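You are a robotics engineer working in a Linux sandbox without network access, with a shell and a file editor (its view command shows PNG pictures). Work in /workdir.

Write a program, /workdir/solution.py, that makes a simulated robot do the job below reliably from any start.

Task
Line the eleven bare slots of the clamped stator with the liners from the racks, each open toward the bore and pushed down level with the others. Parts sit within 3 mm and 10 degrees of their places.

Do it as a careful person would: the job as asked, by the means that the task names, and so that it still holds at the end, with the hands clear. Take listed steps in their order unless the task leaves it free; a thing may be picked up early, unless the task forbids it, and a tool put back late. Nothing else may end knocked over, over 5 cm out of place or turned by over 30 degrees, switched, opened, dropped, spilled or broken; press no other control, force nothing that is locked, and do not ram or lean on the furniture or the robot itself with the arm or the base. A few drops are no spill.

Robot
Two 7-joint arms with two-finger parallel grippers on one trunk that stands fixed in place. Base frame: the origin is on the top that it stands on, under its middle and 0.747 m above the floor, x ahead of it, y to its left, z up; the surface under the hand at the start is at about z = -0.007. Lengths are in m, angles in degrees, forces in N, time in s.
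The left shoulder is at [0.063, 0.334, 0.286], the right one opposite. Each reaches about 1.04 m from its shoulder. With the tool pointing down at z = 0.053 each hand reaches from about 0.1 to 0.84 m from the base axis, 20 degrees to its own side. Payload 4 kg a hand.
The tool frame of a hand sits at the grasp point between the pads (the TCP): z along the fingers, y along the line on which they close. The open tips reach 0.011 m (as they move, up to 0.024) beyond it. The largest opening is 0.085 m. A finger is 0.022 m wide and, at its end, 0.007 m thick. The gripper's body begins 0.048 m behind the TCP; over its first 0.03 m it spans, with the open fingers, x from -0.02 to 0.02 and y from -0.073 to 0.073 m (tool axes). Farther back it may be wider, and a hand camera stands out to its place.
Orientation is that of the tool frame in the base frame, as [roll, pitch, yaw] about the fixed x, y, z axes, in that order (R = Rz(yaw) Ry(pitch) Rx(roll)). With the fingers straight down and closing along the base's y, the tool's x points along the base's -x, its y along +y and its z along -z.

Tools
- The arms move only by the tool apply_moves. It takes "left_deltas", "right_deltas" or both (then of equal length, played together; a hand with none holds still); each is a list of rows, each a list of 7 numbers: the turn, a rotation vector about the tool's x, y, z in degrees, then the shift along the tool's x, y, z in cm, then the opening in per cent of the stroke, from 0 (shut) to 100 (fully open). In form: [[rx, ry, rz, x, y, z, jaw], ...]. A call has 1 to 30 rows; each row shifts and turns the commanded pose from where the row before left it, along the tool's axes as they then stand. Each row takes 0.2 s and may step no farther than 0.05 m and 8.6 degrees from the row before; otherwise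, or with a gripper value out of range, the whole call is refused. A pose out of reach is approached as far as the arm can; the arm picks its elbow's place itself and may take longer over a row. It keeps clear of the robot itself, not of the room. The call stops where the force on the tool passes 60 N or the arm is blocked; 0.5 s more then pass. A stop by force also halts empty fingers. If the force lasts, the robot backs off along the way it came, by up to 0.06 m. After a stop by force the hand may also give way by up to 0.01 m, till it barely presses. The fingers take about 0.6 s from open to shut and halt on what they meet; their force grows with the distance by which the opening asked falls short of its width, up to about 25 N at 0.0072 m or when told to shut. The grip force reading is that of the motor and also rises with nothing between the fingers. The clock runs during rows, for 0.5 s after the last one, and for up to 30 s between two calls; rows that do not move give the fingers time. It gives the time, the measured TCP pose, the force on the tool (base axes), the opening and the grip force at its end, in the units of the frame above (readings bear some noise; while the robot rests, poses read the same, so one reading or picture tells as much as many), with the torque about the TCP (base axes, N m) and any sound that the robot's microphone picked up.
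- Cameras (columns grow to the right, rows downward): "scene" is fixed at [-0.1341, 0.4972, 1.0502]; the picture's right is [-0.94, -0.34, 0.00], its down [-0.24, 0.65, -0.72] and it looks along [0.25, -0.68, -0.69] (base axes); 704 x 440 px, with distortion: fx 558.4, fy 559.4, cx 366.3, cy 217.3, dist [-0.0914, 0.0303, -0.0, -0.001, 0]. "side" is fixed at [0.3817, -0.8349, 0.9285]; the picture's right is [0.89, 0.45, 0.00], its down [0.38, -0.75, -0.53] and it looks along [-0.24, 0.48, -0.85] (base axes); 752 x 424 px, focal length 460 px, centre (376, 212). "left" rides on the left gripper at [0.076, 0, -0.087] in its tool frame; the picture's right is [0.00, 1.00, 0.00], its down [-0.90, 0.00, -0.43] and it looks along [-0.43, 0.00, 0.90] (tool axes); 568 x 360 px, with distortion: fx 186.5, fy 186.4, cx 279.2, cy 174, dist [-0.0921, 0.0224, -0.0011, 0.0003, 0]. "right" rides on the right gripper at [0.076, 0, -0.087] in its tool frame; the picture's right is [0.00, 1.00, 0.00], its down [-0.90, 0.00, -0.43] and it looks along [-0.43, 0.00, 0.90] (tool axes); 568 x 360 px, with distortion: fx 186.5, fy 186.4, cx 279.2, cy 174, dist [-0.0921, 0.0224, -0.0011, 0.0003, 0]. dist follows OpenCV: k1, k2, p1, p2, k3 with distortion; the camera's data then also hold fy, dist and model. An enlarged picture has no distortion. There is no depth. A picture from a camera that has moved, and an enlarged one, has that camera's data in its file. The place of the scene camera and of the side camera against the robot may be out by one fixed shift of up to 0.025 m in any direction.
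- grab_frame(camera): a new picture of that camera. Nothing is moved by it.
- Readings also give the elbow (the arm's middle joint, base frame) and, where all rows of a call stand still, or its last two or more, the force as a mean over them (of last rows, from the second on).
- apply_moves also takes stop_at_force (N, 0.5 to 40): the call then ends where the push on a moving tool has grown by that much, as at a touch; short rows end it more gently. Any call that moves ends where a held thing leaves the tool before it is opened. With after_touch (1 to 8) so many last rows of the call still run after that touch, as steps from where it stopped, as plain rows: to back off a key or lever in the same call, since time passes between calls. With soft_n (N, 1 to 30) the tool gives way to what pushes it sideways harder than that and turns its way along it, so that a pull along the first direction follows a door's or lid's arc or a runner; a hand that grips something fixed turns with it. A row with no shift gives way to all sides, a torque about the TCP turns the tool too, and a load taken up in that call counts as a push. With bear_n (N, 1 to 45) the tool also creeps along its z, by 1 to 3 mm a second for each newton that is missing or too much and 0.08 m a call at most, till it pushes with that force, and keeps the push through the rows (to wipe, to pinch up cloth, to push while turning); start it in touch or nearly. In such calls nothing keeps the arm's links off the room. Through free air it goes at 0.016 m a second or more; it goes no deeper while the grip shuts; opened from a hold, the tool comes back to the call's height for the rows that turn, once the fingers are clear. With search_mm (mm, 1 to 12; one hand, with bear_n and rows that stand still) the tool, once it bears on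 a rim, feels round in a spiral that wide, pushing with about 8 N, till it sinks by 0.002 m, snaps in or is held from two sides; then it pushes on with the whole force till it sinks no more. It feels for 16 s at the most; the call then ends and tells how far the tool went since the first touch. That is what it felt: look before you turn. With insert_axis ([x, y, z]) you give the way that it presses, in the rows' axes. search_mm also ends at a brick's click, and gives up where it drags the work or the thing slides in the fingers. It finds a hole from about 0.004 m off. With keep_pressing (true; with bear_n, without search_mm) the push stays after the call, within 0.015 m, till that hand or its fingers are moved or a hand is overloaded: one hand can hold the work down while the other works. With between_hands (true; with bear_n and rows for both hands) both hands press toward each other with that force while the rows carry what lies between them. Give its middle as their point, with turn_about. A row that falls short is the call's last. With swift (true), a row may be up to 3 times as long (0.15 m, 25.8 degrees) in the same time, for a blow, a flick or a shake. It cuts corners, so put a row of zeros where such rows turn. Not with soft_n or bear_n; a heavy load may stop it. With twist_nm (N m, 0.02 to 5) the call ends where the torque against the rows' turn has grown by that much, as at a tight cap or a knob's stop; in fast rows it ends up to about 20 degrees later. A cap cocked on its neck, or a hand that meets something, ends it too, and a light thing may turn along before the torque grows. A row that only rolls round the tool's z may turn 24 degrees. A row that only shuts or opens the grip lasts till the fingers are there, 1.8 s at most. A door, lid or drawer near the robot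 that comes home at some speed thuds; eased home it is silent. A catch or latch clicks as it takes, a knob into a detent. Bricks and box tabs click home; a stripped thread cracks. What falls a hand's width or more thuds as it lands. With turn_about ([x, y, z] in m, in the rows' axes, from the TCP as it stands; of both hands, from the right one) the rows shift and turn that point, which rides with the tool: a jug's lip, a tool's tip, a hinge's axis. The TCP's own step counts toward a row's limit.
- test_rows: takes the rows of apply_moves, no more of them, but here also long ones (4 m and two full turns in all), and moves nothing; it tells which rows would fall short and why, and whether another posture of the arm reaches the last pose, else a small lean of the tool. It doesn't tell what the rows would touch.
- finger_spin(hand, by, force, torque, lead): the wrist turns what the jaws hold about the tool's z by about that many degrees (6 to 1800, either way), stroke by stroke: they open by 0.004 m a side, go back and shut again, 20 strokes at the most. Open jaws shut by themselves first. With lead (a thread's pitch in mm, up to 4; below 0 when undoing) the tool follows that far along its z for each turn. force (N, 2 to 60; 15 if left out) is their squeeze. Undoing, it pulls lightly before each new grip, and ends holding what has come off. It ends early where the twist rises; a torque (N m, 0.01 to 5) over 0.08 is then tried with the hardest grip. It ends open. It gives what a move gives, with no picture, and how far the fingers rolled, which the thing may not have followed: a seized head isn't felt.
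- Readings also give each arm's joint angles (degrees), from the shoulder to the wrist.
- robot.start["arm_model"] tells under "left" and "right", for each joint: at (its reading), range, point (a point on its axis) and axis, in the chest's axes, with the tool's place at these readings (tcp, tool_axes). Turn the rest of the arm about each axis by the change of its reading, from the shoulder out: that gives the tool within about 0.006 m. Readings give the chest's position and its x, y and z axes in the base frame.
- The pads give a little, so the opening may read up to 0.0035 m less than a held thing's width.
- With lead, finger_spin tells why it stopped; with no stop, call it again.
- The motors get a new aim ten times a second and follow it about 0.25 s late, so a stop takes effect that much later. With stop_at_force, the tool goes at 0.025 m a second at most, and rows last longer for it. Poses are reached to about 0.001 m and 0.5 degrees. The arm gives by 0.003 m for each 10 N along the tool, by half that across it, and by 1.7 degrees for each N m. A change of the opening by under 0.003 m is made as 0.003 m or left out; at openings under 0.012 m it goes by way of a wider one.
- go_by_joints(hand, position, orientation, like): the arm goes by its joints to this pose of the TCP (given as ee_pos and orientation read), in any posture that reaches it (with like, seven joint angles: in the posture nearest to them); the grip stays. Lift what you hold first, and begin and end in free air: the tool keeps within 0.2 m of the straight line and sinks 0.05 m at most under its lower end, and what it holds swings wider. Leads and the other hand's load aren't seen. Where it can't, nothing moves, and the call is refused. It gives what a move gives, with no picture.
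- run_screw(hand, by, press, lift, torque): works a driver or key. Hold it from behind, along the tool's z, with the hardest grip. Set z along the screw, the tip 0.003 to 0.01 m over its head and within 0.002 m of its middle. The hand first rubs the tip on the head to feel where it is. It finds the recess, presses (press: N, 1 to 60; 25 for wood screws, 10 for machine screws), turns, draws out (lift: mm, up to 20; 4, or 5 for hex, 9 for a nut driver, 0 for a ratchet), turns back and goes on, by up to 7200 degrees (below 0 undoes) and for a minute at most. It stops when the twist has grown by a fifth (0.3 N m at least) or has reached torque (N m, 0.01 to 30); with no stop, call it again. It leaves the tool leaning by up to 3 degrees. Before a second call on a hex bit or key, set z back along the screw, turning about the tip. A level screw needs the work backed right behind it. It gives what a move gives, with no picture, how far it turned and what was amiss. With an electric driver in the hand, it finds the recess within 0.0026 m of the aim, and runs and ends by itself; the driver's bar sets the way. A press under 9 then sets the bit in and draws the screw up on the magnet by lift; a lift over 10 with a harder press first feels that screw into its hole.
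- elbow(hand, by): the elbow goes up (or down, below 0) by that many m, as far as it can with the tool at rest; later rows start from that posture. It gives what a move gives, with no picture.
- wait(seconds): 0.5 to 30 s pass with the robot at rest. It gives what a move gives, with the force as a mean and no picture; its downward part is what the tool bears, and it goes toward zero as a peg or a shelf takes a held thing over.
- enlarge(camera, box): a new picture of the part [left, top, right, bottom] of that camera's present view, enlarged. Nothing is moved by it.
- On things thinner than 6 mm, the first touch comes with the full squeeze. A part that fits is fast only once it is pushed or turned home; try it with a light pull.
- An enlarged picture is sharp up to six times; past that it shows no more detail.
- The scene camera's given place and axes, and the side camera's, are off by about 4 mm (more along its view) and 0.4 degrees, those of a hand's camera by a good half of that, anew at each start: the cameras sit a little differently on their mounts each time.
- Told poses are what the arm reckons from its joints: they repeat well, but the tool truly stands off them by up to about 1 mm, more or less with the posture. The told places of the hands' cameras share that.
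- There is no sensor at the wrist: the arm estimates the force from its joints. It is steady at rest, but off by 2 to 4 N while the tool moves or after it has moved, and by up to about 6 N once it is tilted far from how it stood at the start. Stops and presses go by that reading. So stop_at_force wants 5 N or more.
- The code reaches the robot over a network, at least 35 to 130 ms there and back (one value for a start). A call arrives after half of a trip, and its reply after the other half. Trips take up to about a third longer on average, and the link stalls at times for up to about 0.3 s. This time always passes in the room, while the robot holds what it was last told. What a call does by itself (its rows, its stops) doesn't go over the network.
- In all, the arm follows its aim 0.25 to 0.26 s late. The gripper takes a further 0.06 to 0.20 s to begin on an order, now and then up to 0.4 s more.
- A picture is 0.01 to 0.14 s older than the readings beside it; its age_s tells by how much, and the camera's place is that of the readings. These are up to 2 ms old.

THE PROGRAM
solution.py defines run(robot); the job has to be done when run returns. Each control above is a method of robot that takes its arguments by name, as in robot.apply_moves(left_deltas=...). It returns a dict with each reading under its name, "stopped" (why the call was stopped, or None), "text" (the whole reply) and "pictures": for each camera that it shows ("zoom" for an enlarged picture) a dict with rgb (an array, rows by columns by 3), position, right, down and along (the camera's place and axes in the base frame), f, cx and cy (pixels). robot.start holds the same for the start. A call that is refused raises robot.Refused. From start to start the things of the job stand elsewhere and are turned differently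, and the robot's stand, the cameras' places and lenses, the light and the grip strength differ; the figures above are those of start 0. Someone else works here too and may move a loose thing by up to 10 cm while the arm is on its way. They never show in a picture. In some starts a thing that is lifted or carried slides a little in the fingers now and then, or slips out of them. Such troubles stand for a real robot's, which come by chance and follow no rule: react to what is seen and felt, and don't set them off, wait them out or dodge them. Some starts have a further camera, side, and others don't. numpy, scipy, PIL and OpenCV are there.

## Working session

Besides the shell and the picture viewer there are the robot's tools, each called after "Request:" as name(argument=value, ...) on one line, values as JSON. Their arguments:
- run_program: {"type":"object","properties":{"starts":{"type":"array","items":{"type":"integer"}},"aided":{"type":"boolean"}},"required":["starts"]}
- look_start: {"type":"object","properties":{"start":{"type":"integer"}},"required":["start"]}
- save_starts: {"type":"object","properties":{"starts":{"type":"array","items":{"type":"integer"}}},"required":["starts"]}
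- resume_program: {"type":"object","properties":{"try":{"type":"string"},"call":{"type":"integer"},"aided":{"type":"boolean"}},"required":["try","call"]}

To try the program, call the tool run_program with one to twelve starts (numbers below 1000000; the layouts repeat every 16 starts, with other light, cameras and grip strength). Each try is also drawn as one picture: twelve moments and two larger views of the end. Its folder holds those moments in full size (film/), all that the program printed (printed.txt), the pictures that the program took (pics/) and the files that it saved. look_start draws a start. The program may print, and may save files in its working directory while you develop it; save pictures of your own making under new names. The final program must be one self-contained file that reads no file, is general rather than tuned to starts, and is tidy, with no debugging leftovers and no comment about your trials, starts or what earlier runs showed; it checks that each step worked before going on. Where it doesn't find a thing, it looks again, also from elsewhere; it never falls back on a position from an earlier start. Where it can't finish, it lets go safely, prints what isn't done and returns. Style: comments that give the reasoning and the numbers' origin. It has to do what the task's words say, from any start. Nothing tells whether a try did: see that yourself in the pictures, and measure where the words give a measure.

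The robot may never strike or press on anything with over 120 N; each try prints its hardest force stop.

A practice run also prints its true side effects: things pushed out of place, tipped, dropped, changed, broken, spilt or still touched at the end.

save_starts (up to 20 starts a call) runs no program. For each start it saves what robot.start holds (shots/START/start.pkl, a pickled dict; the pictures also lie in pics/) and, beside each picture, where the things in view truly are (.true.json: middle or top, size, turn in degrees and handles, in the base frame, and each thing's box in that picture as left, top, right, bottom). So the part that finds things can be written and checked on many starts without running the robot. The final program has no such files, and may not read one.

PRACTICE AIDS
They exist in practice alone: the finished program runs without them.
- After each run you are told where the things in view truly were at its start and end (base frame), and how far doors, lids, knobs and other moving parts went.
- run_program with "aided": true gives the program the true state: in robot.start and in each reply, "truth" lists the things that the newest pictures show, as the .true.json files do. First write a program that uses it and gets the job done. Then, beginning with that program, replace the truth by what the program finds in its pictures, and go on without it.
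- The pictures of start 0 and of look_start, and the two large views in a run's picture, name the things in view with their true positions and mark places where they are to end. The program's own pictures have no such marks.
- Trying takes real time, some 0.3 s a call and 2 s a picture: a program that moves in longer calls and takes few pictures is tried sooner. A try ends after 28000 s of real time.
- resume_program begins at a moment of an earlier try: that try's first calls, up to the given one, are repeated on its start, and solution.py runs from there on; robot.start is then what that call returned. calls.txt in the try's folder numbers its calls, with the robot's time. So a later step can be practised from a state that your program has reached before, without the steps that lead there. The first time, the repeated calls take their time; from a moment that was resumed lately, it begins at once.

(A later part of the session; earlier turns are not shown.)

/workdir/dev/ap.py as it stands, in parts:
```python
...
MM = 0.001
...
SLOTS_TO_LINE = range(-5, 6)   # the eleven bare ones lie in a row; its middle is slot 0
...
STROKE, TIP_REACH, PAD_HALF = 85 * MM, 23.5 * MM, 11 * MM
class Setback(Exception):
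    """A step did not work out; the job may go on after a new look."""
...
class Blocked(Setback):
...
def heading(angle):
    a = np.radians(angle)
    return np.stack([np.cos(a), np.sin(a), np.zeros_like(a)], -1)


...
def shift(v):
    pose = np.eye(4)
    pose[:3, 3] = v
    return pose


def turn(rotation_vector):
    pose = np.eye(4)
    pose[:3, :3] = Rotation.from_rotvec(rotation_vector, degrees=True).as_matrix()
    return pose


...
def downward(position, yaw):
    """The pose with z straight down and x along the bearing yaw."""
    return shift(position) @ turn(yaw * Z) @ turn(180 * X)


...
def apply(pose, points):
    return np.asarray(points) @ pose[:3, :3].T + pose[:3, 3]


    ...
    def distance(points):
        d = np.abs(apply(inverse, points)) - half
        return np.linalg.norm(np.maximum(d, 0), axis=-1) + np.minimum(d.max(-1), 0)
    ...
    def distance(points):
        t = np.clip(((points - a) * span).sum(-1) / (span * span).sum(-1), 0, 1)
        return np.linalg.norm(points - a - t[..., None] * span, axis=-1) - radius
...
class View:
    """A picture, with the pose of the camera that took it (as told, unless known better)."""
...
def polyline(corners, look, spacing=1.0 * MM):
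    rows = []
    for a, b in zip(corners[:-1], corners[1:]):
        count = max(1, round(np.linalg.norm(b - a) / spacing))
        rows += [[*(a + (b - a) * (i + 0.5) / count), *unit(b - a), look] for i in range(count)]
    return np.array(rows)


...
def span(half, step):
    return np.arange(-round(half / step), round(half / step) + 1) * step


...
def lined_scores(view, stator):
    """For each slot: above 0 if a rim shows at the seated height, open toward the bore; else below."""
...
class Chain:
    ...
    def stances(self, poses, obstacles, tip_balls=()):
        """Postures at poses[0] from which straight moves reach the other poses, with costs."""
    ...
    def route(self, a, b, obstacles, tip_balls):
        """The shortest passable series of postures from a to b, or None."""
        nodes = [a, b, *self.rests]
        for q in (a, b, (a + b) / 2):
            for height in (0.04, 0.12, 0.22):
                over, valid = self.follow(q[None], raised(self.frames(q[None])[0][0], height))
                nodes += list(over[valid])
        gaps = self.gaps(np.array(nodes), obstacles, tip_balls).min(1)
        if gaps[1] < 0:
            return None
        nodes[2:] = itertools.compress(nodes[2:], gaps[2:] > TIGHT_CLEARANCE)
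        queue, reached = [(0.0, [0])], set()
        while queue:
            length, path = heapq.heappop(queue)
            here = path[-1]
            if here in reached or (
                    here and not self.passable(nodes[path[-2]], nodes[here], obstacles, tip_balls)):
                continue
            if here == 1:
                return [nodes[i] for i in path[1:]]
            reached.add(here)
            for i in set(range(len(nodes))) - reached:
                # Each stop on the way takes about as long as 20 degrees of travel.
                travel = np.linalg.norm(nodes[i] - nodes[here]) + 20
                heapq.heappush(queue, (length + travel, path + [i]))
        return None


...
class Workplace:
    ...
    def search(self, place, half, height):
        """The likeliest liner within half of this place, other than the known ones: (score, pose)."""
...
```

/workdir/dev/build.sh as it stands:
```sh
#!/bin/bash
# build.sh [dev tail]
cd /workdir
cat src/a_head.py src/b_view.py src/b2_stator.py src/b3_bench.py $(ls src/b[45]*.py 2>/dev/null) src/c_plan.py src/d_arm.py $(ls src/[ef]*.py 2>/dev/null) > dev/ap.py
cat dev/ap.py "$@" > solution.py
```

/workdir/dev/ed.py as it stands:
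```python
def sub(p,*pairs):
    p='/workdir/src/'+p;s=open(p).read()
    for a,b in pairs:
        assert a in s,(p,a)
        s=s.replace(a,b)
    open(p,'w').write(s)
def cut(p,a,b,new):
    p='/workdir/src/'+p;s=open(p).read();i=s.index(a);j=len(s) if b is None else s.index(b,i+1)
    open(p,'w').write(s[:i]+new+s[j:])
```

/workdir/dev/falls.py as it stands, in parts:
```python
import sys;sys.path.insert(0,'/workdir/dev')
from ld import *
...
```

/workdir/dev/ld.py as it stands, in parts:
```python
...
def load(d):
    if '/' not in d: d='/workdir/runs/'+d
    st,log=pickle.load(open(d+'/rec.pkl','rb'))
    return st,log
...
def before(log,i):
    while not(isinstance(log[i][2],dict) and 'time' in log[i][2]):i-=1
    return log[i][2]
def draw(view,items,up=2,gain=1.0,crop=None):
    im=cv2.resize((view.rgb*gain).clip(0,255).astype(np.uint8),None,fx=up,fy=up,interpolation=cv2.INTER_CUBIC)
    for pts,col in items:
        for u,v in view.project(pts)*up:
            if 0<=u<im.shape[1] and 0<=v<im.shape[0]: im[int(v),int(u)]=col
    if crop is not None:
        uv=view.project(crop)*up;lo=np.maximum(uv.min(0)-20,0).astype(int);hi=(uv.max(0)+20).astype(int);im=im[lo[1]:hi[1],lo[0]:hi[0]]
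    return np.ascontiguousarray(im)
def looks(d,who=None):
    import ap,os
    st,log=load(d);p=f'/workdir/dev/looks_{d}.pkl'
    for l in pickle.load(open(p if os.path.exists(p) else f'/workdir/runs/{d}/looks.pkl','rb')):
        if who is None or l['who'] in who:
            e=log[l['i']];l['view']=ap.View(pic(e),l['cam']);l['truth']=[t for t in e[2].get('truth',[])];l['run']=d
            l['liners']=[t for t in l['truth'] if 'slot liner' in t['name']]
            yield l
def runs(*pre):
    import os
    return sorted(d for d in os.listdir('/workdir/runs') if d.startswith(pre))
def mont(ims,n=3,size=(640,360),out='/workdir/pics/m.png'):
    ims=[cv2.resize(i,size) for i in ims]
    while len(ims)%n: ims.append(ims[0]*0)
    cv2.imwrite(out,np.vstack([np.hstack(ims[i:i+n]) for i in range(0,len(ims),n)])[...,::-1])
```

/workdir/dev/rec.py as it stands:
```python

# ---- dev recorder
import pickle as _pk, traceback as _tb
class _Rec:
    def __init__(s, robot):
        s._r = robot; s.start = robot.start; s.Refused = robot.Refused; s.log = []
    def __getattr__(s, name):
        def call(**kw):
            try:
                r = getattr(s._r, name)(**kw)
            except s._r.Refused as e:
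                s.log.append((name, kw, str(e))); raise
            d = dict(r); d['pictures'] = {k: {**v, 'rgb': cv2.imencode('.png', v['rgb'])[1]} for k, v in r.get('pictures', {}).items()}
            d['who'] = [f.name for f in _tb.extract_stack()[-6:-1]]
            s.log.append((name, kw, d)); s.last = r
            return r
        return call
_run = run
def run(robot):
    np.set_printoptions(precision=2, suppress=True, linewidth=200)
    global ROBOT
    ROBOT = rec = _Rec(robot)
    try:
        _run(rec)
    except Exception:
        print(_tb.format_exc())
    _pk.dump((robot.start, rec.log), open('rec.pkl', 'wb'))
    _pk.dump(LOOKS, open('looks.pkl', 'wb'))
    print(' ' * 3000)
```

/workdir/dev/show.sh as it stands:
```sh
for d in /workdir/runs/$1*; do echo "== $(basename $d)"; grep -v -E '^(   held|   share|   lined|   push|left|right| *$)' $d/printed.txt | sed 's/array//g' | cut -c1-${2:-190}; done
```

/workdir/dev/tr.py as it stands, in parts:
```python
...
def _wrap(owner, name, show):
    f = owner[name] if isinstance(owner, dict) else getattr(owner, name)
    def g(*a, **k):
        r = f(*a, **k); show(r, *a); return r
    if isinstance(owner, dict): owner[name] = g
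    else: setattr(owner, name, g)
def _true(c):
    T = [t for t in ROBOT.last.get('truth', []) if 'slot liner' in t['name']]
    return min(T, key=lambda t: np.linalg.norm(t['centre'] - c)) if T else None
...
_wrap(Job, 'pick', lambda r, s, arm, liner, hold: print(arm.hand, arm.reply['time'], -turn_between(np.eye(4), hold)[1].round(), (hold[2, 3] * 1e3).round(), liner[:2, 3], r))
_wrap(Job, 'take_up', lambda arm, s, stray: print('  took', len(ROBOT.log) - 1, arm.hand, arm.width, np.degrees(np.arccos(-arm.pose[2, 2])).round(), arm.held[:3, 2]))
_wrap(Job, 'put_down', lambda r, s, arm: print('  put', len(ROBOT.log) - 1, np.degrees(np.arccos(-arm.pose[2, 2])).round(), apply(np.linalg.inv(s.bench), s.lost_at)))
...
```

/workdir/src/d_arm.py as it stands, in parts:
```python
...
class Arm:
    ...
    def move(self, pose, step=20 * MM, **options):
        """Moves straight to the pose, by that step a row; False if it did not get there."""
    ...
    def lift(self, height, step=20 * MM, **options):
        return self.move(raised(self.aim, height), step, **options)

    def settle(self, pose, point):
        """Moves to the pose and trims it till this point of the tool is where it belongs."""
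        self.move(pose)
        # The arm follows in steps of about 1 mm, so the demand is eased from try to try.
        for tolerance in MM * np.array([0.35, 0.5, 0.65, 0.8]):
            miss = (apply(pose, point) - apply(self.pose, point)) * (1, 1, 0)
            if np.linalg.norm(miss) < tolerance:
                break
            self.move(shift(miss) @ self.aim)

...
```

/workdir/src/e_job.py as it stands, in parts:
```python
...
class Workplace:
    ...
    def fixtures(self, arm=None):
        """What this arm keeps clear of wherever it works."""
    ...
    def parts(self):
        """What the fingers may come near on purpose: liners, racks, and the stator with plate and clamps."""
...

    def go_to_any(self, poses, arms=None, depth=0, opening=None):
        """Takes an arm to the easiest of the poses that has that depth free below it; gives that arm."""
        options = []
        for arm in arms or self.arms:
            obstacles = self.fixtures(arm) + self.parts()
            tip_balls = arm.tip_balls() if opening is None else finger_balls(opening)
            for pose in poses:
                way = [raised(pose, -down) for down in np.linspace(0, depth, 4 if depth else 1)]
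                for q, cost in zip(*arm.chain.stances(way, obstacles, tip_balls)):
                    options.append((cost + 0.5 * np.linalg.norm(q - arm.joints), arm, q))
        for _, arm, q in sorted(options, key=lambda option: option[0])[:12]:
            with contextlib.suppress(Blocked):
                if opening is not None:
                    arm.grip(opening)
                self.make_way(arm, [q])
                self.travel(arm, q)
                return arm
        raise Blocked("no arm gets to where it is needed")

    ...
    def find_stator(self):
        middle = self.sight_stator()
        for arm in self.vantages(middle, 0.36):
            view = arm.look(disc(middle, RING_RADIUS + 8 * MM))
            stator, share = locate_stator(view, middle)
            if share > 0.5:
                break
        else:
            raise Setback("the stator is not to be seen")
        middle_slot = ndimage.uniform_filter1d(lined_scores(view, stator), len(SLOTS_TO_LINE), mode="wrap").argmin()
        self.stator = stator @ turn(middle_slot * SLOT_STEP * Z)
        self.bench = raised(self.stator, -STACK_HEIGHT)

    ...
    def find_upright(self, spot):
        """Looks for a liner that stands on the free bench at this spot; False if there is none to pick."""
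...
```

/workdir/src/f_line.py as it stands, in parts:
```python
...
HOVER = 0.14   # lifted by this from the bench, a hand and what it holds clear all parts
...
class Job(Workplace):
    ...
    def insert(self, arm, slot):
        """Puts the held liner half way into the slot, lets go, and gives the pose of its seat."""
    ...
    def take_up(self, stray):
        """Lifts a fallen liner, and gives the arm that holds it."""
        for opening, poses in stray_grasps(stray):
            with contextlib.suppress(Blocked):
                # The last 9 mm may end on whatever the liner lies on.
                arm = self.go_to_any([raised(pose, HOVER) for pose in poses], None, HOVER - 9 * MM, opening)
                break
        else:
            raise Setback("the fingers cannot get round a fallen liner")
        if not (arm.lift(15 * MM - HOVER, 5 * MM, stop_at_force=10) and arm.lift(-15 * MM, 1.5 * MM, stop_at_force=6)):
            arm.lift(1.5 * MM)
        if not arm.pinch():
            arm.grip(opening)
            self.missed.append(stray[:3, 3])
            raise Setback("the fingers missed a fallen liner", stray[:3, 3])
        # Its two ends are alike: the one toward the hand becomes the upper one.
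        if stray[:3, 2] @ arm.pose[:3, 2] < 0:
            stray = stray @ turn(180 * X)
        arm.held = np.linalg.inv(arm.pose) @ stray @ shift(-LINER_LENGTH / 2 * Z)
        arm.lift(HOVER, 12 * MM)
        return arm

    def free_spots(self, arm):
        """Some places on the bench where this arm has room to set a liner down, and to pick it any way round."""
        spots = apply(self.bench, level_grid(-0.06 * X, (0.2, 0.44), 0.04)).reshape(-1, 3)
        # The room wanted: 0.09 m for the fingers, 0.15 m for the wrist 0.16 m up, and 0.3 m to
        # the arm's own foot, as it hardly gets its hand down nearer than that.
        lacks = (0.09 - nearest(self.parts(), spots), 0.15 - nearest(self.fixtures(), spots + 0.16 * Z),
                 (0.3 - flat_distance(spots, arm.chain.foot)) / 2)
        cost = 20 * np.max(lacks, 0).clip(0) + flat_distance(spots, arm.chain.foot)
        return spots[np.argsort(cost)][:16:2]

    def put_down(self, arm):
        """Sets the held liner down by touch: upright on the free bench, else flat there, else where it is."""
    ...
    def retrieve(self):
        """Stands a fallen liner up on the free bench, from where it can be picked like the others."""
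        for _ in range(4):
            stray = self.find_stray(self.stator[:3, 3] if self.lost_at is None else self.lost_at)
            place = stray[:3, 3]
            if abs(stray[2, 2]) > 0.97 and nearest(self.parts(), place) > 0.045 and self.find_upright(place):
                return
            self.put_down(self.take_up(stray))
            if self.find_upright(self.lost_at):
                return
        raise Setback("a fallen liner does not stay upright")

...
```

View /workdir/pics/m.png

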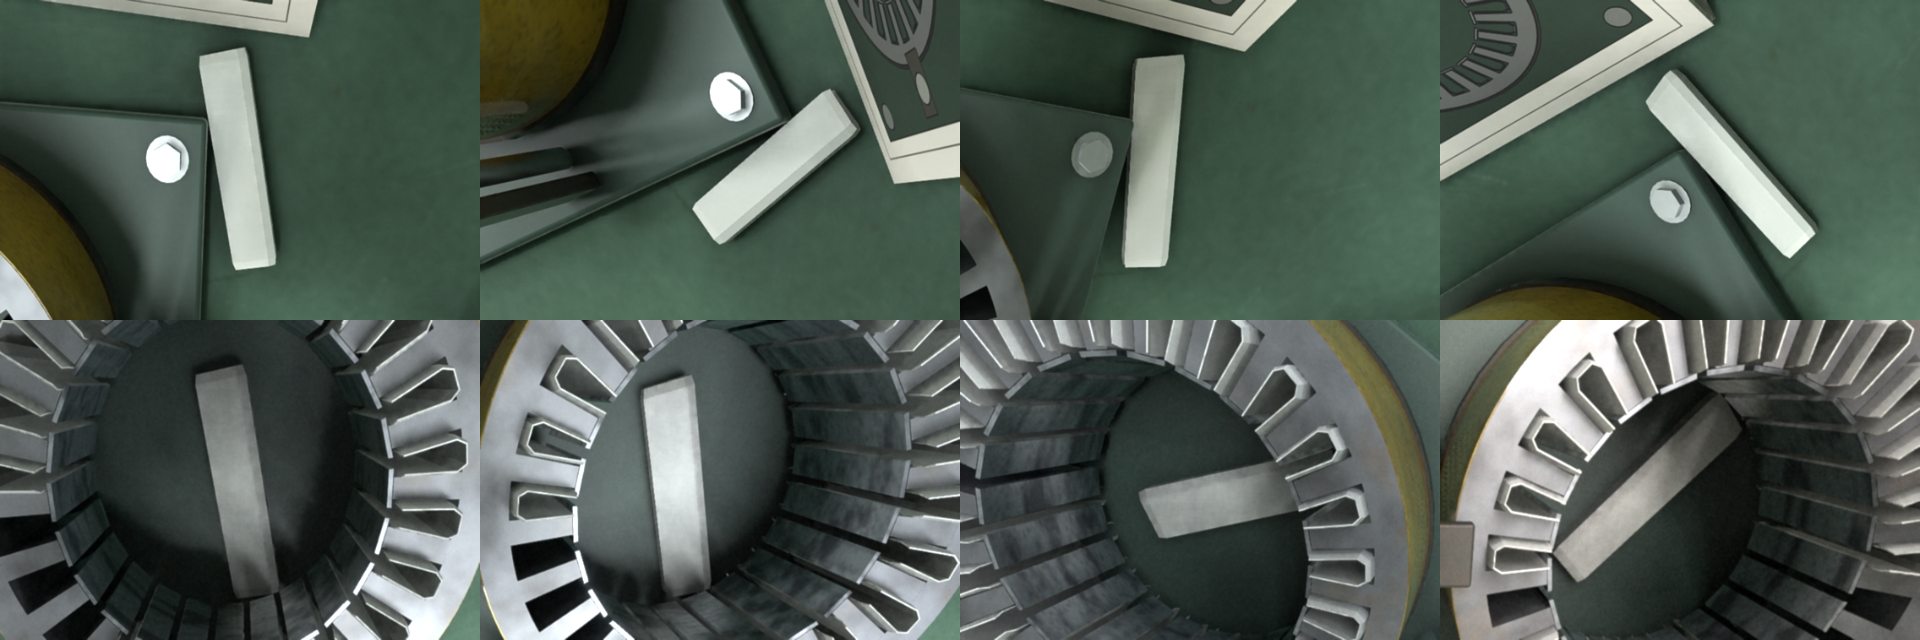

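```bash
cd /workdir && cat > /tmp/e3.py <<'EOF'
import sys; sys.path.insert(0,'/workdir/dev')
from ed import *
sub('e_job.py',
('''    def go_to_any(self, poses, arms=None, depth=0, opening=None):
        """Takes an arm to the easiest of the poses that has that depth free below it; gives that arm."""''',
'''    def go_to_any(self, poses, arms=None, depth=0, opening=None, sweeps=()):
        """Takes an arm to the easiest pose that has that depth, and those sweeps there, free; gives that arm."""'''),
('''                for q, cost in zip(*arm.chain.stances(way, obstacles, tip_balls)):''',
'''                way += [shift(sweep) @ way[-1] for sweep in sweeps]
                for q, cost in zip(*arm.chain.stances(way, obstacles, tip_balls)):'''))
sub('f_line.py',
('''        """Lifts a fallen liner, and gives the arm that holds it."""''',
 '''        """Lifts a fallen liner, and gives the arm that holds it; None if the fingers have no room."""'''),
('''            raise Setback("the fingers cannot get round a fallen liner")
        if not (arm.lift(15 * MM - HOVER, 5 * MM, stop_at_force=10) and arm.lift(-15 * MM, 1.5 * MM, stop_at_force=6)):
            arm.lift(1.5 * MM)
''','''            return None
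        if not arm.feel_down(HOVER):
            arm.lift(1.5 * MM)
'''),
('''    def free_spots(self, arm):''','''    def drag_clear(self, stray):
        """Slides a hemmed-in liner 30 mm toward the open, under the shut fingers' tips."""
        spine, known = apply(stray, MM * span(36, 12)[:, None] * Z), self.fixtures() + self.parts()

        def crowding(way):
            return sum(np.exp(-distance(spine + np.linspace(0, way, 4)[:, None]) / 0.01).sum() for distance in known)

        way = min(0.03 * heading(np.arange(0, 360, 15)), key=crowding)
        # Leaning, the tips touch with one corner, which fits in beside anything.
        poses = [downward(stray[:3, 3] + HOVER * Z, yaw) @ turn(30 * side * Y) @ shift((side * PAD_HALF, 0, -TIP_REACH))
                 for yaw in range(0, 360, 30) for side in (-1, 1)]
        arm = self.go_to_any(poses, None, HOVER - 11 * MM, 0, [way])
        arm.feel_down(HOVER)
        arm.move(shift(way) @ arm.aim, 3 * MM, stop_at_force=10)
        self.lost_at = stray[:3, 3] + way
        arm.lift(HOVER, 12 * MM)

    def free_spots(self, arm):'''),
('''            self.put_down(self.take_up(stray))
            if self.find_upright(self.lost_at):
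                return
        raise Setback("a fallen liner does not stay upright")''',
'''            arm = self.take_up(stray)
            if arm is None:
                self.drag_clear(stray)
                continue
            self.put_down(arm)
            if self.find_upright(self.lost_at):
                return
        raise Setback("a fallen liner could not be stood up")'''))
sub('d_arm.py',
('''    def settle(self, pose, point):''','''    def feel_down(self, depth):
        """Goes down by that much, slowly at the end; False if it touched something before."""
        return self.lift(15 * MM - depth, 5 * MM, stop_at_force=10) and self.lift(-15 * MM, 1.5 * MM, stop_at_force=6)

    def settle(self, pose, point):'''))
EOF
python /tmp/e3.py
python - <<'EOF'
p='/workdir/dev/tr.py';s=open(p).read()
s=s.replace("lambda arm, s, stray: print('  took'","lambda arm, s, stray: arm and print('  took'")
s+='''_wrap(Job, 'drag_clear', lambda r, s, stray: print('  dragged', len(ROBOT.log) - 1, stray[:3, 3] * 1e3, s.lost_at * 1e3, _true(s.lost_at)))
'''
open(p,'w').write(s)
open('/workdir/dev/res.py','w').write('''
# ---- dev: a resumed start has no hand pictures
_run0 = run
def run(robot):
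    for h in ('left', 'right'):
        robot.start.setdefault('pictures', {})[h] = robot.grab_frame(camera=h)['pictures'][h]
    if 'left_ee_pos' not in robot.start: robot.start.update({k: v for k, v in robot.wait(seconds=.5).items() if k != 'pictures'})
    _run0(robot)
''')
EOF
dev/build.sh dev/tr.py dev/res.py dev/rec.py; sed -n '280,292p' runs/023_start62/calls.txt | cut -c1-100
```

```text
280 515.8 s go_by_joints
281 515.9 s enlarge
282 520.0 s go_by_joints
283 520.1 s enlarge
284 524.9 s go_by_joints
285 525.0 s enlarge
286 526.8 s go_by_joints
287 526.9 s enlarge
288 536.9 s apply_moves
289 538.1 s apply_moves
290 542.9 s go_by_joints
291 544.1 s apply_moves
292 544.2 s enlarge
```

Request:
resume_program(try="023_start62", call=286, aided=true)

```text
start 62: the program ran to its end; ended at 622 s after 47 calls; force stops 0; side effects: none; picture: runs/024_start62/film.png
truly, at the start (base frame, m): short slot liner middle [0.226, -0.032, 0.036], turned -56.0 degrees; short slot liner middle [0.244, -0.059, 0.036], turned -56.0 degrees; short slot liner middle [0.262, -0.085, 0.036], turned -56.0 degrees; short slot liner middle [0.28, -0.112, 0.036], turned -56.0 degrees; short slot liner middle [0.298, -0.138, 0.036], turned -56.0 degrees; short slot liner middle [0.316, -0.165, 0.036], turned -56.0 degrees; short slot liner middle [0.227, -0.603, 0.036], turned -74.0 degrees; short slot liner middle [0.236, -0.634, 0.036], turned -74.0 degrees; short slot liner middle [0.244, -0.665, 0.036], turned -74.0 degrees; short slot liner middle [0.253, -0.696, 0.036], turned -74.0 degrees; short slot liner middle [0.262, -0.726, 0.036], turned -74.0 degrees; short liner rack middle [0.244, -0.665, 0.005], turned -74.0 degrees; long liner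 rack middle [0.271, -0.098, 0.005], turned -56.0 degrees; lining leaflet middle [0.491, -0.324, 0.123], turned -97.0 degrees; yellow capacitor middle [0.375, 0.236, 0.028], turned -94.0 degrees
truly, at the end (base frame, m): short slot liner middle [0.226, -0.032, 0.036], turned -56.0 degrees; short slot liner middle [0.244, -0.059, 0.036], turned -56.0 degrees; short slot liner middle [0.318, -0.343, 0.04], turned -64.0 degrees; short slot liner middle [0.322, -0.356, 0.04], turned -80.0 degrees; short slot liner middle [0.392, 0.022, 0.028], turned 0.0 degrees; short slot liner middle [0.323, -0.372, 0.04], turned -94.0 degrees; short slot liner middle [0.32, -0.387, 0.04], turned -109.0 degrees; short slot liner middle [0.329, -0.496, -0.006], turned 99.0 degrees; short slot liner middle [0.244, -0.665, 0.036], turned -74.0 degrees; short slot liner middle [0.253, -0.696, 0.036], turned -74.0 degrees; short slot liner middle [0.262, -0.726, 0.036], turned -74.0 degrees; lining leaflet middle [0.491, -0.324, 0.123], turned -97.0 degrees; yellow capacitor middle [0.375, 0.236, 0.028], turned -94.0 degrees; red fibre washer middle [0.325, 0.24, 0.008], turned -94.0 degrees
```

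```bash
cd /workdir && grep -v '^ *$' runs/024_start62/printed.txt | cut -c1-200 | head -40; cat > /tmp/t.py <<'EOF'
import sys; sys.path.insert(0,'/workdir/dev')
from ld import *
ims=[draw(l['view'],[],1,1.3) for l in looks('024_start62')]
mont(ims[:12],4,(480,320))
EOF
cd dev; python /tmp/t.py
```

```text
   share locate_tool 0.96
   share locate_tool 0.96
   share locate_stator 0.93
   lined [ 91  43  75 -30 -32 -31  14  10  10   8  16  18  19  20  20  44  67  82  96 -32 -35 -27 -31  89]
   share locate_leaflet 0.24
   share locate_leaflet 0.31
   share locate_leaflet 0.25
Setback: the leaflet, which the hands must keep clear of, is not to be seen.
   share locate_leaflet 0.37
   share locate_leaflet 0.3
   share locate_leaflet 0.25
Setback: the leaflet, which the hands must keep clear of, is not to be seen.
   share locate_leaflet 0.39
   share locate_leaflet 0.3
   share locate_leaflet 0.26
Setback: the leaflet, which the hands must keep clear of, is not to be seen.
   share locate_leaflet 0.36
   share locate_leaflet 0.3
   share locate_leaflet 0.26
Setback: the leaflet, which the hands must keep clear of, is not to be seen.
Not done: 11 of the slots still without a liner that is level with the others.
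```

```bash
cd /workdir && cat > /tmp/e4.py <<'EOF'
import sys; sys.path.insert(0,'/workdir/dev')
from ed import *
sub('e_job.py',
('''        middle_slot = ndimage.uniform_filter1d(lined_scores(view, stator), len(SLOTS_TO_LINE), mode="wrap").argmin()
''','''        lined = np.tanh(10 * lined_scores(view, stator))
        middle_slot = ndimage.uniform_filter1d(lined, len(SLOTS_TO_LINE), mode="wrap").argmin()
'''))
EOF
python /tmp/e4.py; dev/build.sh dev/tr.py dev/res.py dev/rec.py
```

```text
(no output)
```

Request:
resume_program(try="023_start62", call=286, aided=true)

```text
start 62: the program ran to its end; ended at 1429 s after 438 calls; force stops 0; side effects: none; picture: runs/025_start62/film.png
truly, at the start (base frame, m): short slot liner middle [0.226, -0.032, 0.036], turned -56.0 degrees; short slot liner middle [0.244, -0.059, 0.036], turned -56.0 degrees; short slot liner middle [0.262, -0.085, 0.036], turned -56.0 degrees; short slot liner middle [0.28, -0.112, 0.036], turned -56.0 degrees; short slot liner middle [0.298, -0.138, 0.036], turned -56.0 degrees; short slot liner middle [0.316, -0.165, 0.036], turned -56.0 degrees; short slot liner middle [0.227, -0.603, 0.036], turned -74.0 degrees; short slot liner middle [0.236, -0.634, 0.036], turned -74.0 degrees; short slot liner middle [0.244, -0.665, 0.036], turned -74.0 degrees; short slot liner middle [0.253, -0.696, 0.036], turned -74.0 degrees; short slot liner middle [0.262, -0.726, 0.036], turned -74.0 degrees; short liner rack middle [0.244, -0.665, 0.005], turned -74.0 degrees; long liner rack middle [0.271, -0.098, 0.005], turned -56.0 degrees; lining leaflet middle [0.491, -0.324, 0.123], turned -97.0 degrees; yellow capacitor middle [0.375, 0.236, 0.028], turned -94.0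 degrees
truly, at the end (base frame, m): short slot liner middle [0.284, -0.313, 0.04], turned -20.0 degrees; short slot liner middle [0.297, -0.32, 0.04], turned -34.0 degrees; short slot liner middle [0.318, -0.343, 0.04], turned -64.0 degrees; short slot liner middle [0.322, -0.356, 0.04], turned -79.0 degrees; short slot liner middle [0.309, -0.33, 0.04], turned -49.0 degrees; short slot liner middle [0.323, -0.372, 0.04], turned -94.0 degrees; short slot liner middle [0.32, -0.387, 0.04], turned -109.0 degrees; short slot liner middle [0.276, -0.424, 0.04], turned -172.0 degrees; short slot liner middle [0.313, -0.4, 0.04], turned -125.0 degrees; short slot liner middle [0.303, -0.411, 0.04], turned -139.0 degrees; short slot liner middle [0.291, -0.42, 0.04], turned -154.0 degrees; lining leaflet middle [0.491, -0.324, 0.123], turned -97.0 degrees
```

```bash
cd /workdir && dev/show.sh 025 220 | grep -v -E 'slid|stray [0-9]+ [0-9] 0\.[012]|thud|put_down<g stopped in row' | head -40
```

```text
== 025_start62
  stray 48 4 0.65 [ 329.27 -496.11   -2.84] tilt 90.0 (([-0.27,  0.11, -3.16]), 90)
  stray 56 4 0.95 [ 329.45 -496.13   -4.54] tilt 90.0 (([-0.45,  0.13, -1.46]), 90)
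   !! 60 642.1 move<lift<feel_down<drag_clear stopped in row 11 (right hand): the force on the tool changed by [-1.3, 1.2, -1.2] 0.0 [0.4 0.4 3.1] 
  dragged 62 [ 329.45 -496.13   -4.54] [ 314.45 -522.11   -4.54] {'name': 'short slot liner', 'centre': [0.327, -0.498, -0.006], 'size': [0.009, 0.018, 0.076], 'yaw': 99.0, 'tilt': 90, 'foot_top_z': [-0.011, 0.0]}
  stray 70 4 0.78 [ 326.2  -497.63   -3.68] tilt 90.0 (([ 0.8 , -0.37, -2.32]), 90)
  stray 78 4 0.95 [ 327.28 -498.05   -4.6 ] tilt 90.0 (([-0.28,  0.05, -1.4 ]), 90)
  took 84 right 0.0755 0.0 [ 0.21 -0.98  0.  ]
  put 89 0.0 [-0.22 -0.32  0.  ]
  stray 105 4 0.88 [  24.49 -672.9    -4.45] tilt 90.0 (([ 0.51, -0.1 , -1.55]), 90)
  stray 113 4 0.98 [  24.37 -672.95   -5.53] tilt 90.0 (([ 0.63, -0.05, -0.47]), 90)
   !! 117 781.0 move<lift<feel_down<take_up stopped in row 11 (right hand): the force on the tool changed by [0.1, 1.4, 0.0] 0.0326 [ 0.1 -0.8  3.8] 
  took 120 right 0.0159 45.0 [-0.71 -0.    0.71]
   !! 122 797.8 move<lift<put_down<g None [0.4, 1.3, -3.1] 0.0159 [-3.9 -4.7  8.3] 
  put 125 44.0 [-0.27 -0.41  0.06]
  stray 169 4 0.36 [ 253.59 -671.41   74.5 ] tilt 45.6 (([ -9.59,   6.41, -38.5 ]), 0)
  stray 185 4 0.33 [ 340.31 -472.81   35.71] tilt 14.5 (([-20.31,  85.81,   4.29]), 0)
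  stray 193 4 0.37 [ 321.74 -467.23   34.76] tilt 21.5 (([-1.74, 80.23,  5.24]), 0)
  stray 207 4 0.35 [ 226.69 -266.32    3.25] tilt 90.0 (([ 91.31, -76.68,  36.75]), 0)
  stray 216 4 0.32 [ 197.56 -276.78   33.19] tilt 19.3 (([120.44, -66.22,   6.81]), 0)
  stray 232 4 0.75 [392.83  21.44  29.46] tilt 1.0 (([-0.83,  0.56, -1.46]), 0)
  stray 240 4 0.78 [393.09  20.35  29.82] tilt 1.3 (([-1.09,  1.65, -1.82]), 0)
All slots are lined.
```

```bash
cd /workdir/dev && cat > /tmp/t.py <<'EOF'
import sys; sys.path.insert(0,'/workdir/dev')
from ld import *
np.set_printoptions(precision=1,suppress=True,linewidth=200)
st,log=load(sys.argv[1])
for i in eval(sys.argv[2]):
    e=log[i];r=e[2]
    if not isinstance(r,dict) or 'time' not in r or e[0]=='enlarge': continue
    T=[t for t in r.get('truth',[]) if 'slot liner' in t['name']]
    h=e[1].get('hand') or ('left' if 'left_deltas' in e[1] else 'right')
    p=np.array(r[h+'_ee_pos'])
    t=min(T,key=lambda t:np.linalg.norm((t['centre']-p)[:2])) if T else None
    print(i,e[0][:5],h,r['who'][-4:-1],p*1e3,t and (t['centre'],t['tilt']),r[h+'_wrist_force'],r[h+'_joint angles'],str(r['stopped'])[:30], r.get('heard',''))
    if len(sys.argv)>3 and i==int(sys.argv[3]): print(r['text'][:700])
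EOF
cp /tmp/t.py calls.py; python calls.py 025_start62 '[*range(58,63),*range(119,127)]' 122
```

```text
58 go_by right ['go_to_any', 'travel', 'take_posture'] [ 329.7 -498.8  161.1] ([0.329, -0.496, -0.006], 90) [-0.7, 1.4, -2.1] [-51.9, 28.8, -2.0, 107.2, -19.3, 68.9, -28.8] None 
59 apply right ['feel_down', 'lift', 'move'] [ 329.6 -497.8   35.2] ([0.329, -0.496, -0.006], 90) [-1.0, 1.0, -0.4] [-52.0, 43.8, -2.4, 112.0, -22.6, 50.2, -21.4] None 
60 apply right ['feel_down', 'lift', 'move'] [ 329.8 -498.    24.4] ([0.329, -0.496, -0.006], 90) [-1.3, 1.2, -1.2] [-52.1, 45.3, -2.5, 112.0, -23.0, 48.7, -20.8] stopped in row 11 (right hand) 
61 apply right ['g', 'drag_clear', 'move'] [ 314.  -524.2   24.2] ([0.327, -0.498, -0.006], 90) [-1.3, 1.0, -1.6] [-54.9, 45.8, -1.1, 109.9, -21.2, 51.1, -18.7] None 
62 apply right ['drag_clear', 'lift', 'move'] [ 314.  -524.3  164.7] ([0.327, -0.498, -0.006], 90) [-0.6, 2.3, -0.5] [-53.4, 29.2, 1.1, 105.1, -18.4, 71.6, -25.6] None 
119 apply right ['take_up', 'pinch', 'grip'] [  15.7 -660.2   16.3] ([0.024, -0.673, -0.005], 90) [-0.4, 1.7, 0.1] [-81.0, 58.5, 1.6, 90.8, 16.9, 73.4, 14.1] None 
120 apply right ['take_up', 'lift', 'move'] [  16.1 -660.3  156.1] ([0.025, -0.673, 0.135], 90) [-0.3, 1.9, 0.5] [-80.5, 43.6, 2.4, 89.7, 16.1, 88.6, 19.2] None 
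121 go_by right ['go_to_any', 'travel', 'take_posture'] [ -42.7 -749.8  154.6] ([-0.021, -0.749, 0.17], 1) [0.6, -0.3, -2.7] [-128.9, 44.9, -2.0, 87.5, -33.7, 80.4, 142.9] None 
122 apply right ['put_down', 'lift', 'move'] [ -46.4 -754.6   39.1] ([-0.025, -0.754, 0.055], 2) [0.4, 1.3, -3.1] [-129.4, 56.7, -2.9, 88.7, -34.8, 68.5, 150.8] None 
time: 797.8
left_ee_pos: [0.0601, 0.13, 0.4499]
left_orientation: [179.8, 0.0, -90.0]
left_wrist_force: [1.7, -0.4, 0.9]
left_ft_torque: [0.27, 0.05, -0.02]
left_grip_width: 0.0847
left_gripper_force: 0.1
left_joint angles: [83.0, -14.7, -4.0, 92.3, -1.2, 102.3, 2.8]
left_elbow: [0.052, 0.4369, 0.6929]
right_ee_pos: [-0.0464, -0.7546, 0.0391]
right_orientation: [178.4, -44.5, 1.2]
right_wrist_force: [0.4, 1.3, -3.1]
right_ft_torque: [-0.03, -0.13, 0.06]
right_grip_width: 0.0159
right_gripper_force: 11.8
right_joint angles: [-129.4, 56.7, -2.9, 88.7, -34.8, 68.5, 150.8]
right_elbow: [-0.1671, -0.5981, 0.5168]
right joints allow a turn about the tool's z of: [350.0, -100.0]
the right forearm l
123 apply right ['put_down', 'lift', 'move'] [ -49.5 -757.9   36.6] ([-0.028, -0.757, 0.052], 3) [0.3, 0.7, -3.2] [-129.5, 56.7, -3.0, 88.5, -34.9, 67.7, 151.2] stopped in row 9 (right hand): 
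124 apply right ['g', 'put_down', 'grip'] [ -49.5 -757.9   36.3] ([-0.03, -0.763, 0.029], 4) [0.3, 0.7, -3.0] [-129.5, 56.6, -3.0, 88.7, -35.0, 67.5, 151.4] None 
125 apply right ['put_down', 'lift', 'move'] [ -48.5 -757.6  176. ] ([-0.03, -0.76, 0.028], 0) [1.2, 1.1, -2.3] [-129.5, 42.8, -3.0, 85.9, -33.0, 81.5, 141.5] None 
126 go_by right ['go_to_any', 'travel', 'take_posture'] [ -70.  -784.3  194.3] ([-0.03, -0.76, 0.028], 0) [-0.5, 0.7, -2.0] [-107.3, 28.2, -1.7, 90.9, 0.9, 61.0, 135.3] None 
```

```bash
cd /workdir/dev && python - <<'EOF'
from ld import *
st,log=load('025_start62')
print(log[122][2]['text'][670:1300]); print(log[123][2]['stopped'])
ims=[]
for i in (122,):
    for k,v in log[i][2]['pictures'].items(): print(k); ims.append(cv2.imdecode(v['rgb'],1))
mont(ims,2,(704,440))
EOF
```

```text
0, -100.0]
the right forearm leant on something, up to 34 N
chest position: [0.0001, 0.0002, 0.2857]
chest axes: [[1.0, 0.0, -0.0003], [0.0, 1.0, -0.0009], [0.0003, 0.0009, 1.0]]
hardest press of base, trunk or arm so far: 33 N
stopped in row 9 (right hand): the arm was blocked (forearm on something outside); the commanded pose is now the measured oneTraceback (most recent call last):
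  File "<stdin>", line 7, in <module>
  File "/workdir/dev/ld.py", line 37, in mont
    cv2.imwrite(out,np.vstack([np.hstack(ims[i:i+n]) for i in range(0,len(ims),n)])[...,::-1])
                    ~~~~~~~~~^^^^^^^^^^^^^^^^^^^^^^^^^^^^^^^^^^^^^^^^^^^^^^^^^^^^^^
    return _nx.concatenate(arrs, 0, dtype=dtype, casting=casting)
           ~~~~~~~~~~~~~~~^^^^^^^^^^^^^^^^^^^^^^^^^^^^^^^^^^^^^^^
ValueError: need at least one array to concatenate
```

View /workdir/pics/m.png

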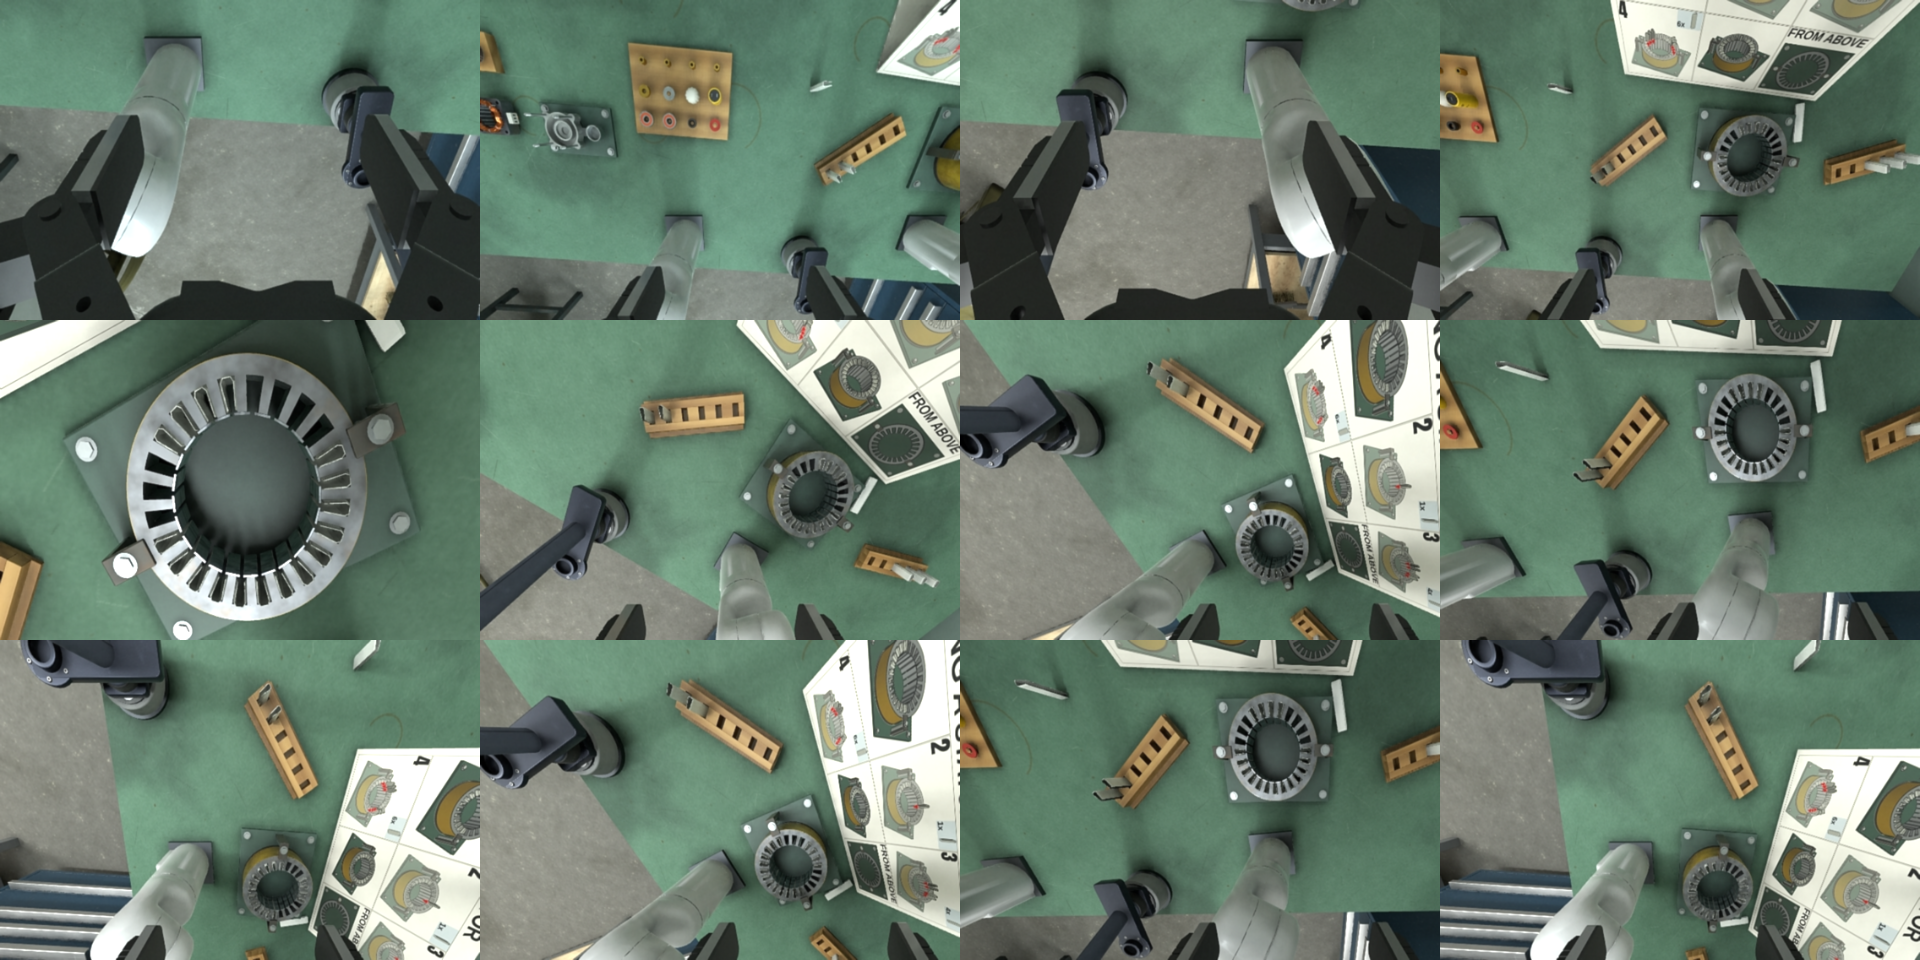

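```bash
cd /workdir/dev && cat > lean.py <<'EOF'
import sys,re,os
from ld import *
for d in runs(*sys.argv[1:]):
    if not os.path.exists(f'/workdir/runs/{d}/rec.pkl'): continue
    st,log=load(d)
    for i,e in enumerate(log):
        r=e[2]
        if isinstance(r,dict):
            m=[l for l in r.get('text','').split('\n') if re.search('leant|brush|struck|rammed|blocked|bump',l)]
            if m: print(d,i,r['who'][-4:-1],[x[:110] for x in m])
        else: print(d,i,'REFUSED',r[:150])
print('done')
EOF
python lean.py 01 02
```

```text
010_start7 60 REFUSED it found no way there; nothing moved
013_start27 207 REFUSED it found no way there; nothing moved
013_start27 229 REFUSED it found no way there; nothing moved
015_start17 663 REFUSED it found no way there; nothing moved
018_start12 405 REFUSED it found no way there; nothing moved
018_start12 567 REFUSED it found no way there; nothing moved
018_start12 658 REFUSED it found no way there; nothing moved
018_start12 748 REFUSED it found no way there; nothing moved
018_start17 292 REFUSED it found no way there; nothing moved
018_start8 251 REFUSED it found no way there; nothing moved
019_start34 137 REFUSED it found no way there; nothing moved
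019_start34 138 REFUSED it found no way there; nothing moved
019_start36 258 REFUSED it found no way there; nothing moved
019_start36 259 REFUSED it found no way there; nothing moved
019_start36 260 REFUSED it found no way there; nothing moved
019_start36 261 REFUSED it found no way there; nothing moved
019_start36 262 REFUSED it found no way there; nothing moved
019_start36 263 REFUSED it found no way there; nothing moved
019_start36 264 REFUSED it found no way there; nothing moved
019_start36 265 REFUSED it found no way there; nothing moved
019_start36 266 REFUSED it found no way there; nothing moved
019_start36 267 REFUSED it found no way there; nothing moved
019_start36 268 REFUSED it found no way there; nothing moved
020_start41 383 REFUSED it found no way there; nothing moved
020_start41 384 REFUSED it found no way there; nothing moved
020_start41 385 REFUSED it found no way there; nothing moved
020_start41 386 REFUSED it found no way there; nothing moved
020_start41 387 REFUSED it found no way there; nothing moved
020_start41 388 REFUSED it found no way there; nothing moved
020_start41 389 REFUSED it found no way there; nothing moved
020_start41 390 REFUSED it found no way there; nothing moved
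020_start41 523 REFUSED it found no way there; nothing moved
020_start42 360 REFUSED it found no way there; nothing moved
020_start42 362 REFUSED it found no way there; nothing moved
020_start42 363 REFUSED it found no way there; nothing moved
020_start42 364 REFUSED it found no way there; nothing moved
020_start42 365 REFUSED it found no way there; nothing moved
020_start42 366 REFUSED it found no way there; nothing moved
020_start42 367 REFUSED it found no way there; nothing moved
020_start42 368 REFUSED it found no way there; nothing moved
020_start42 369 REFUSED it found no way there; nothing moved
020_start42 370 REFUSED it found no way there; nothing moved
020_start42 371 REFUSED it found no way there; nothing moved
020_start42 372 REFUSED it found no way there; nothing moved
020_start46 429 REFUSED it found no way there; nothing moved
020_start46 430 REFUSED it found no way there; nothing moved
020_start46 431 REFUSED it found no way there; nothing moved
020_start46 432 REFUSED it found no way there; nothing moved
020_start46 433 REFUSED it found no way there; nothing moved
020_start46 434 REFUSED it found no way there; nothing moved
020_start46 435 REFUSED it found no way there; nothing moved
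020_start46 436 REFUSED it found no way there; nothing moved
020_start47 283 REFUSED it found no way there; nothing moved
020_start47 961 REFUSED it found no way there; nothing moved
022_start42 137 REFUSED it found no way there; nothing moved
022_start42 138 REFUSED it found no way there; nothing moved
022_start42 139 REFUSED it found no way there; nothing moved
022_start42 140 REFUSED it found no way there; nothing moved
022_start42 141 REFUSED it found no way there; nothing moved
022_start42 143 REFUSED it found no way there; nothing moved
022_start42 499 REFUSED it found no way there; nothing moved
022_start42 501 REFUSED it found no way there; nothing moved
022_start42 503 REFUSED it found no way there; nothing moved
022_start42 504 REFUSED it found no way there; nothing moved
022_start42 505 REFUSED it found no way there; nothing moved
022_start42 506 REFUSED it found no way there; nothing moved
022_start42 507 REFUSED it found no way there; nothing moved
022_start47 312 REFUSED it found no way there; nothing moved
022_start47 497 REFUSED it found no way there; nothing moved
022_start47 498 REFUSED it found no way there; nothing moved
022_start47 499 REFUSED it found no way there; nothing moved
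025_start62 122 ['put_down', 'lift', 'move'] ['the right forearm leant on something, up to 34 N']
025_start62 123 ['put_down', 'lift', 'move'] ['the right forearm leant on something, up to 59 N', 'stopped in row 9 (right hand): the arm was blocked (forearm on something outside); the commanded pose is now t']
025_start62 124 ['g', 'put_down', 'grip'] ['the right forearm leant on something, up to 10 N']
025_start62 125 ['put_down', 'lift', 'move'] ['the right forearm leant on something, up to 7 N']
done
```

View /workdir/runs/025_start62/film.png

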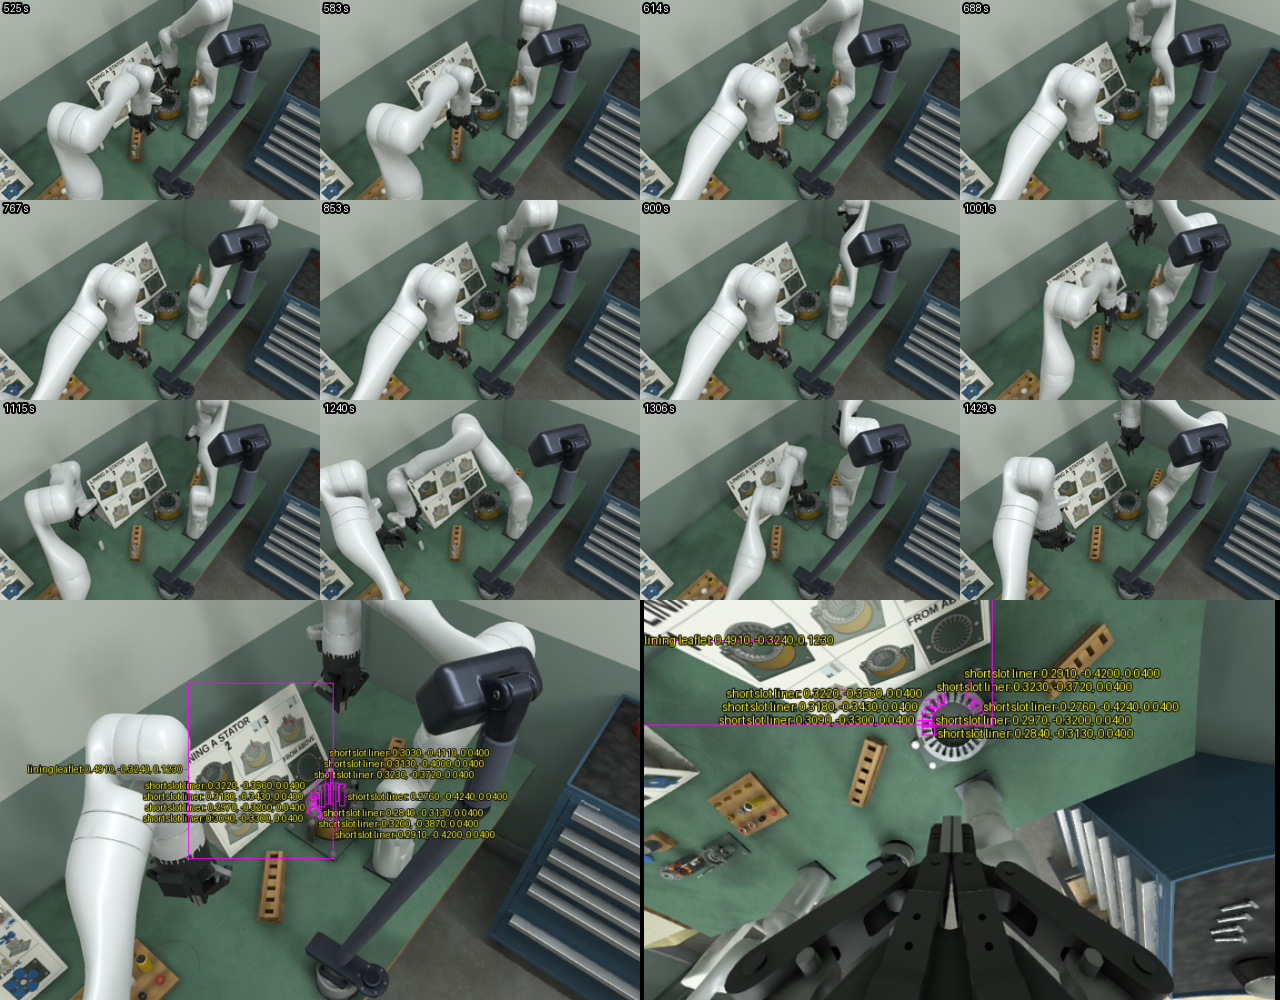

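```bash
cd /workdir/dev && cat > cab.py <<'EOF'
from ld import *
from ap import *
import sys
x0,y0,z0=eval(sys.argv[1])
ims=[]
for d in ('023_start62','023_start57','022_start43','022_start12','019_start32','019_start35'):
    st,log=load(d)
    B=[l['job'].get('bench') for l in pickle.load(open(f'/workdir/runs/{d}/looks.pkl','rb')) if l['job'].get('bench') is not None][0]
    c=np.array([(x0,y0,-.74),(x0,y0,z0),(x0,-.72,z0),(x0,y0,z0),(x0-.7,y0,z0)])
    pts=apply(B,polyline(c,0,.002)[:,:3])
    for cam in ('scene','right'):
        v=View(st['pictures'][cam]); p=pts[apply(np.linalg.inv(v.pose),pts)[:,2]>.1]
        ims.append(draw(v,[(p,(255,0,0))],1,1.4))
mont(ims,4,(480,300))
EOF
python cab.py '-.45,-.27,.25'
```

```text
(no output)
```

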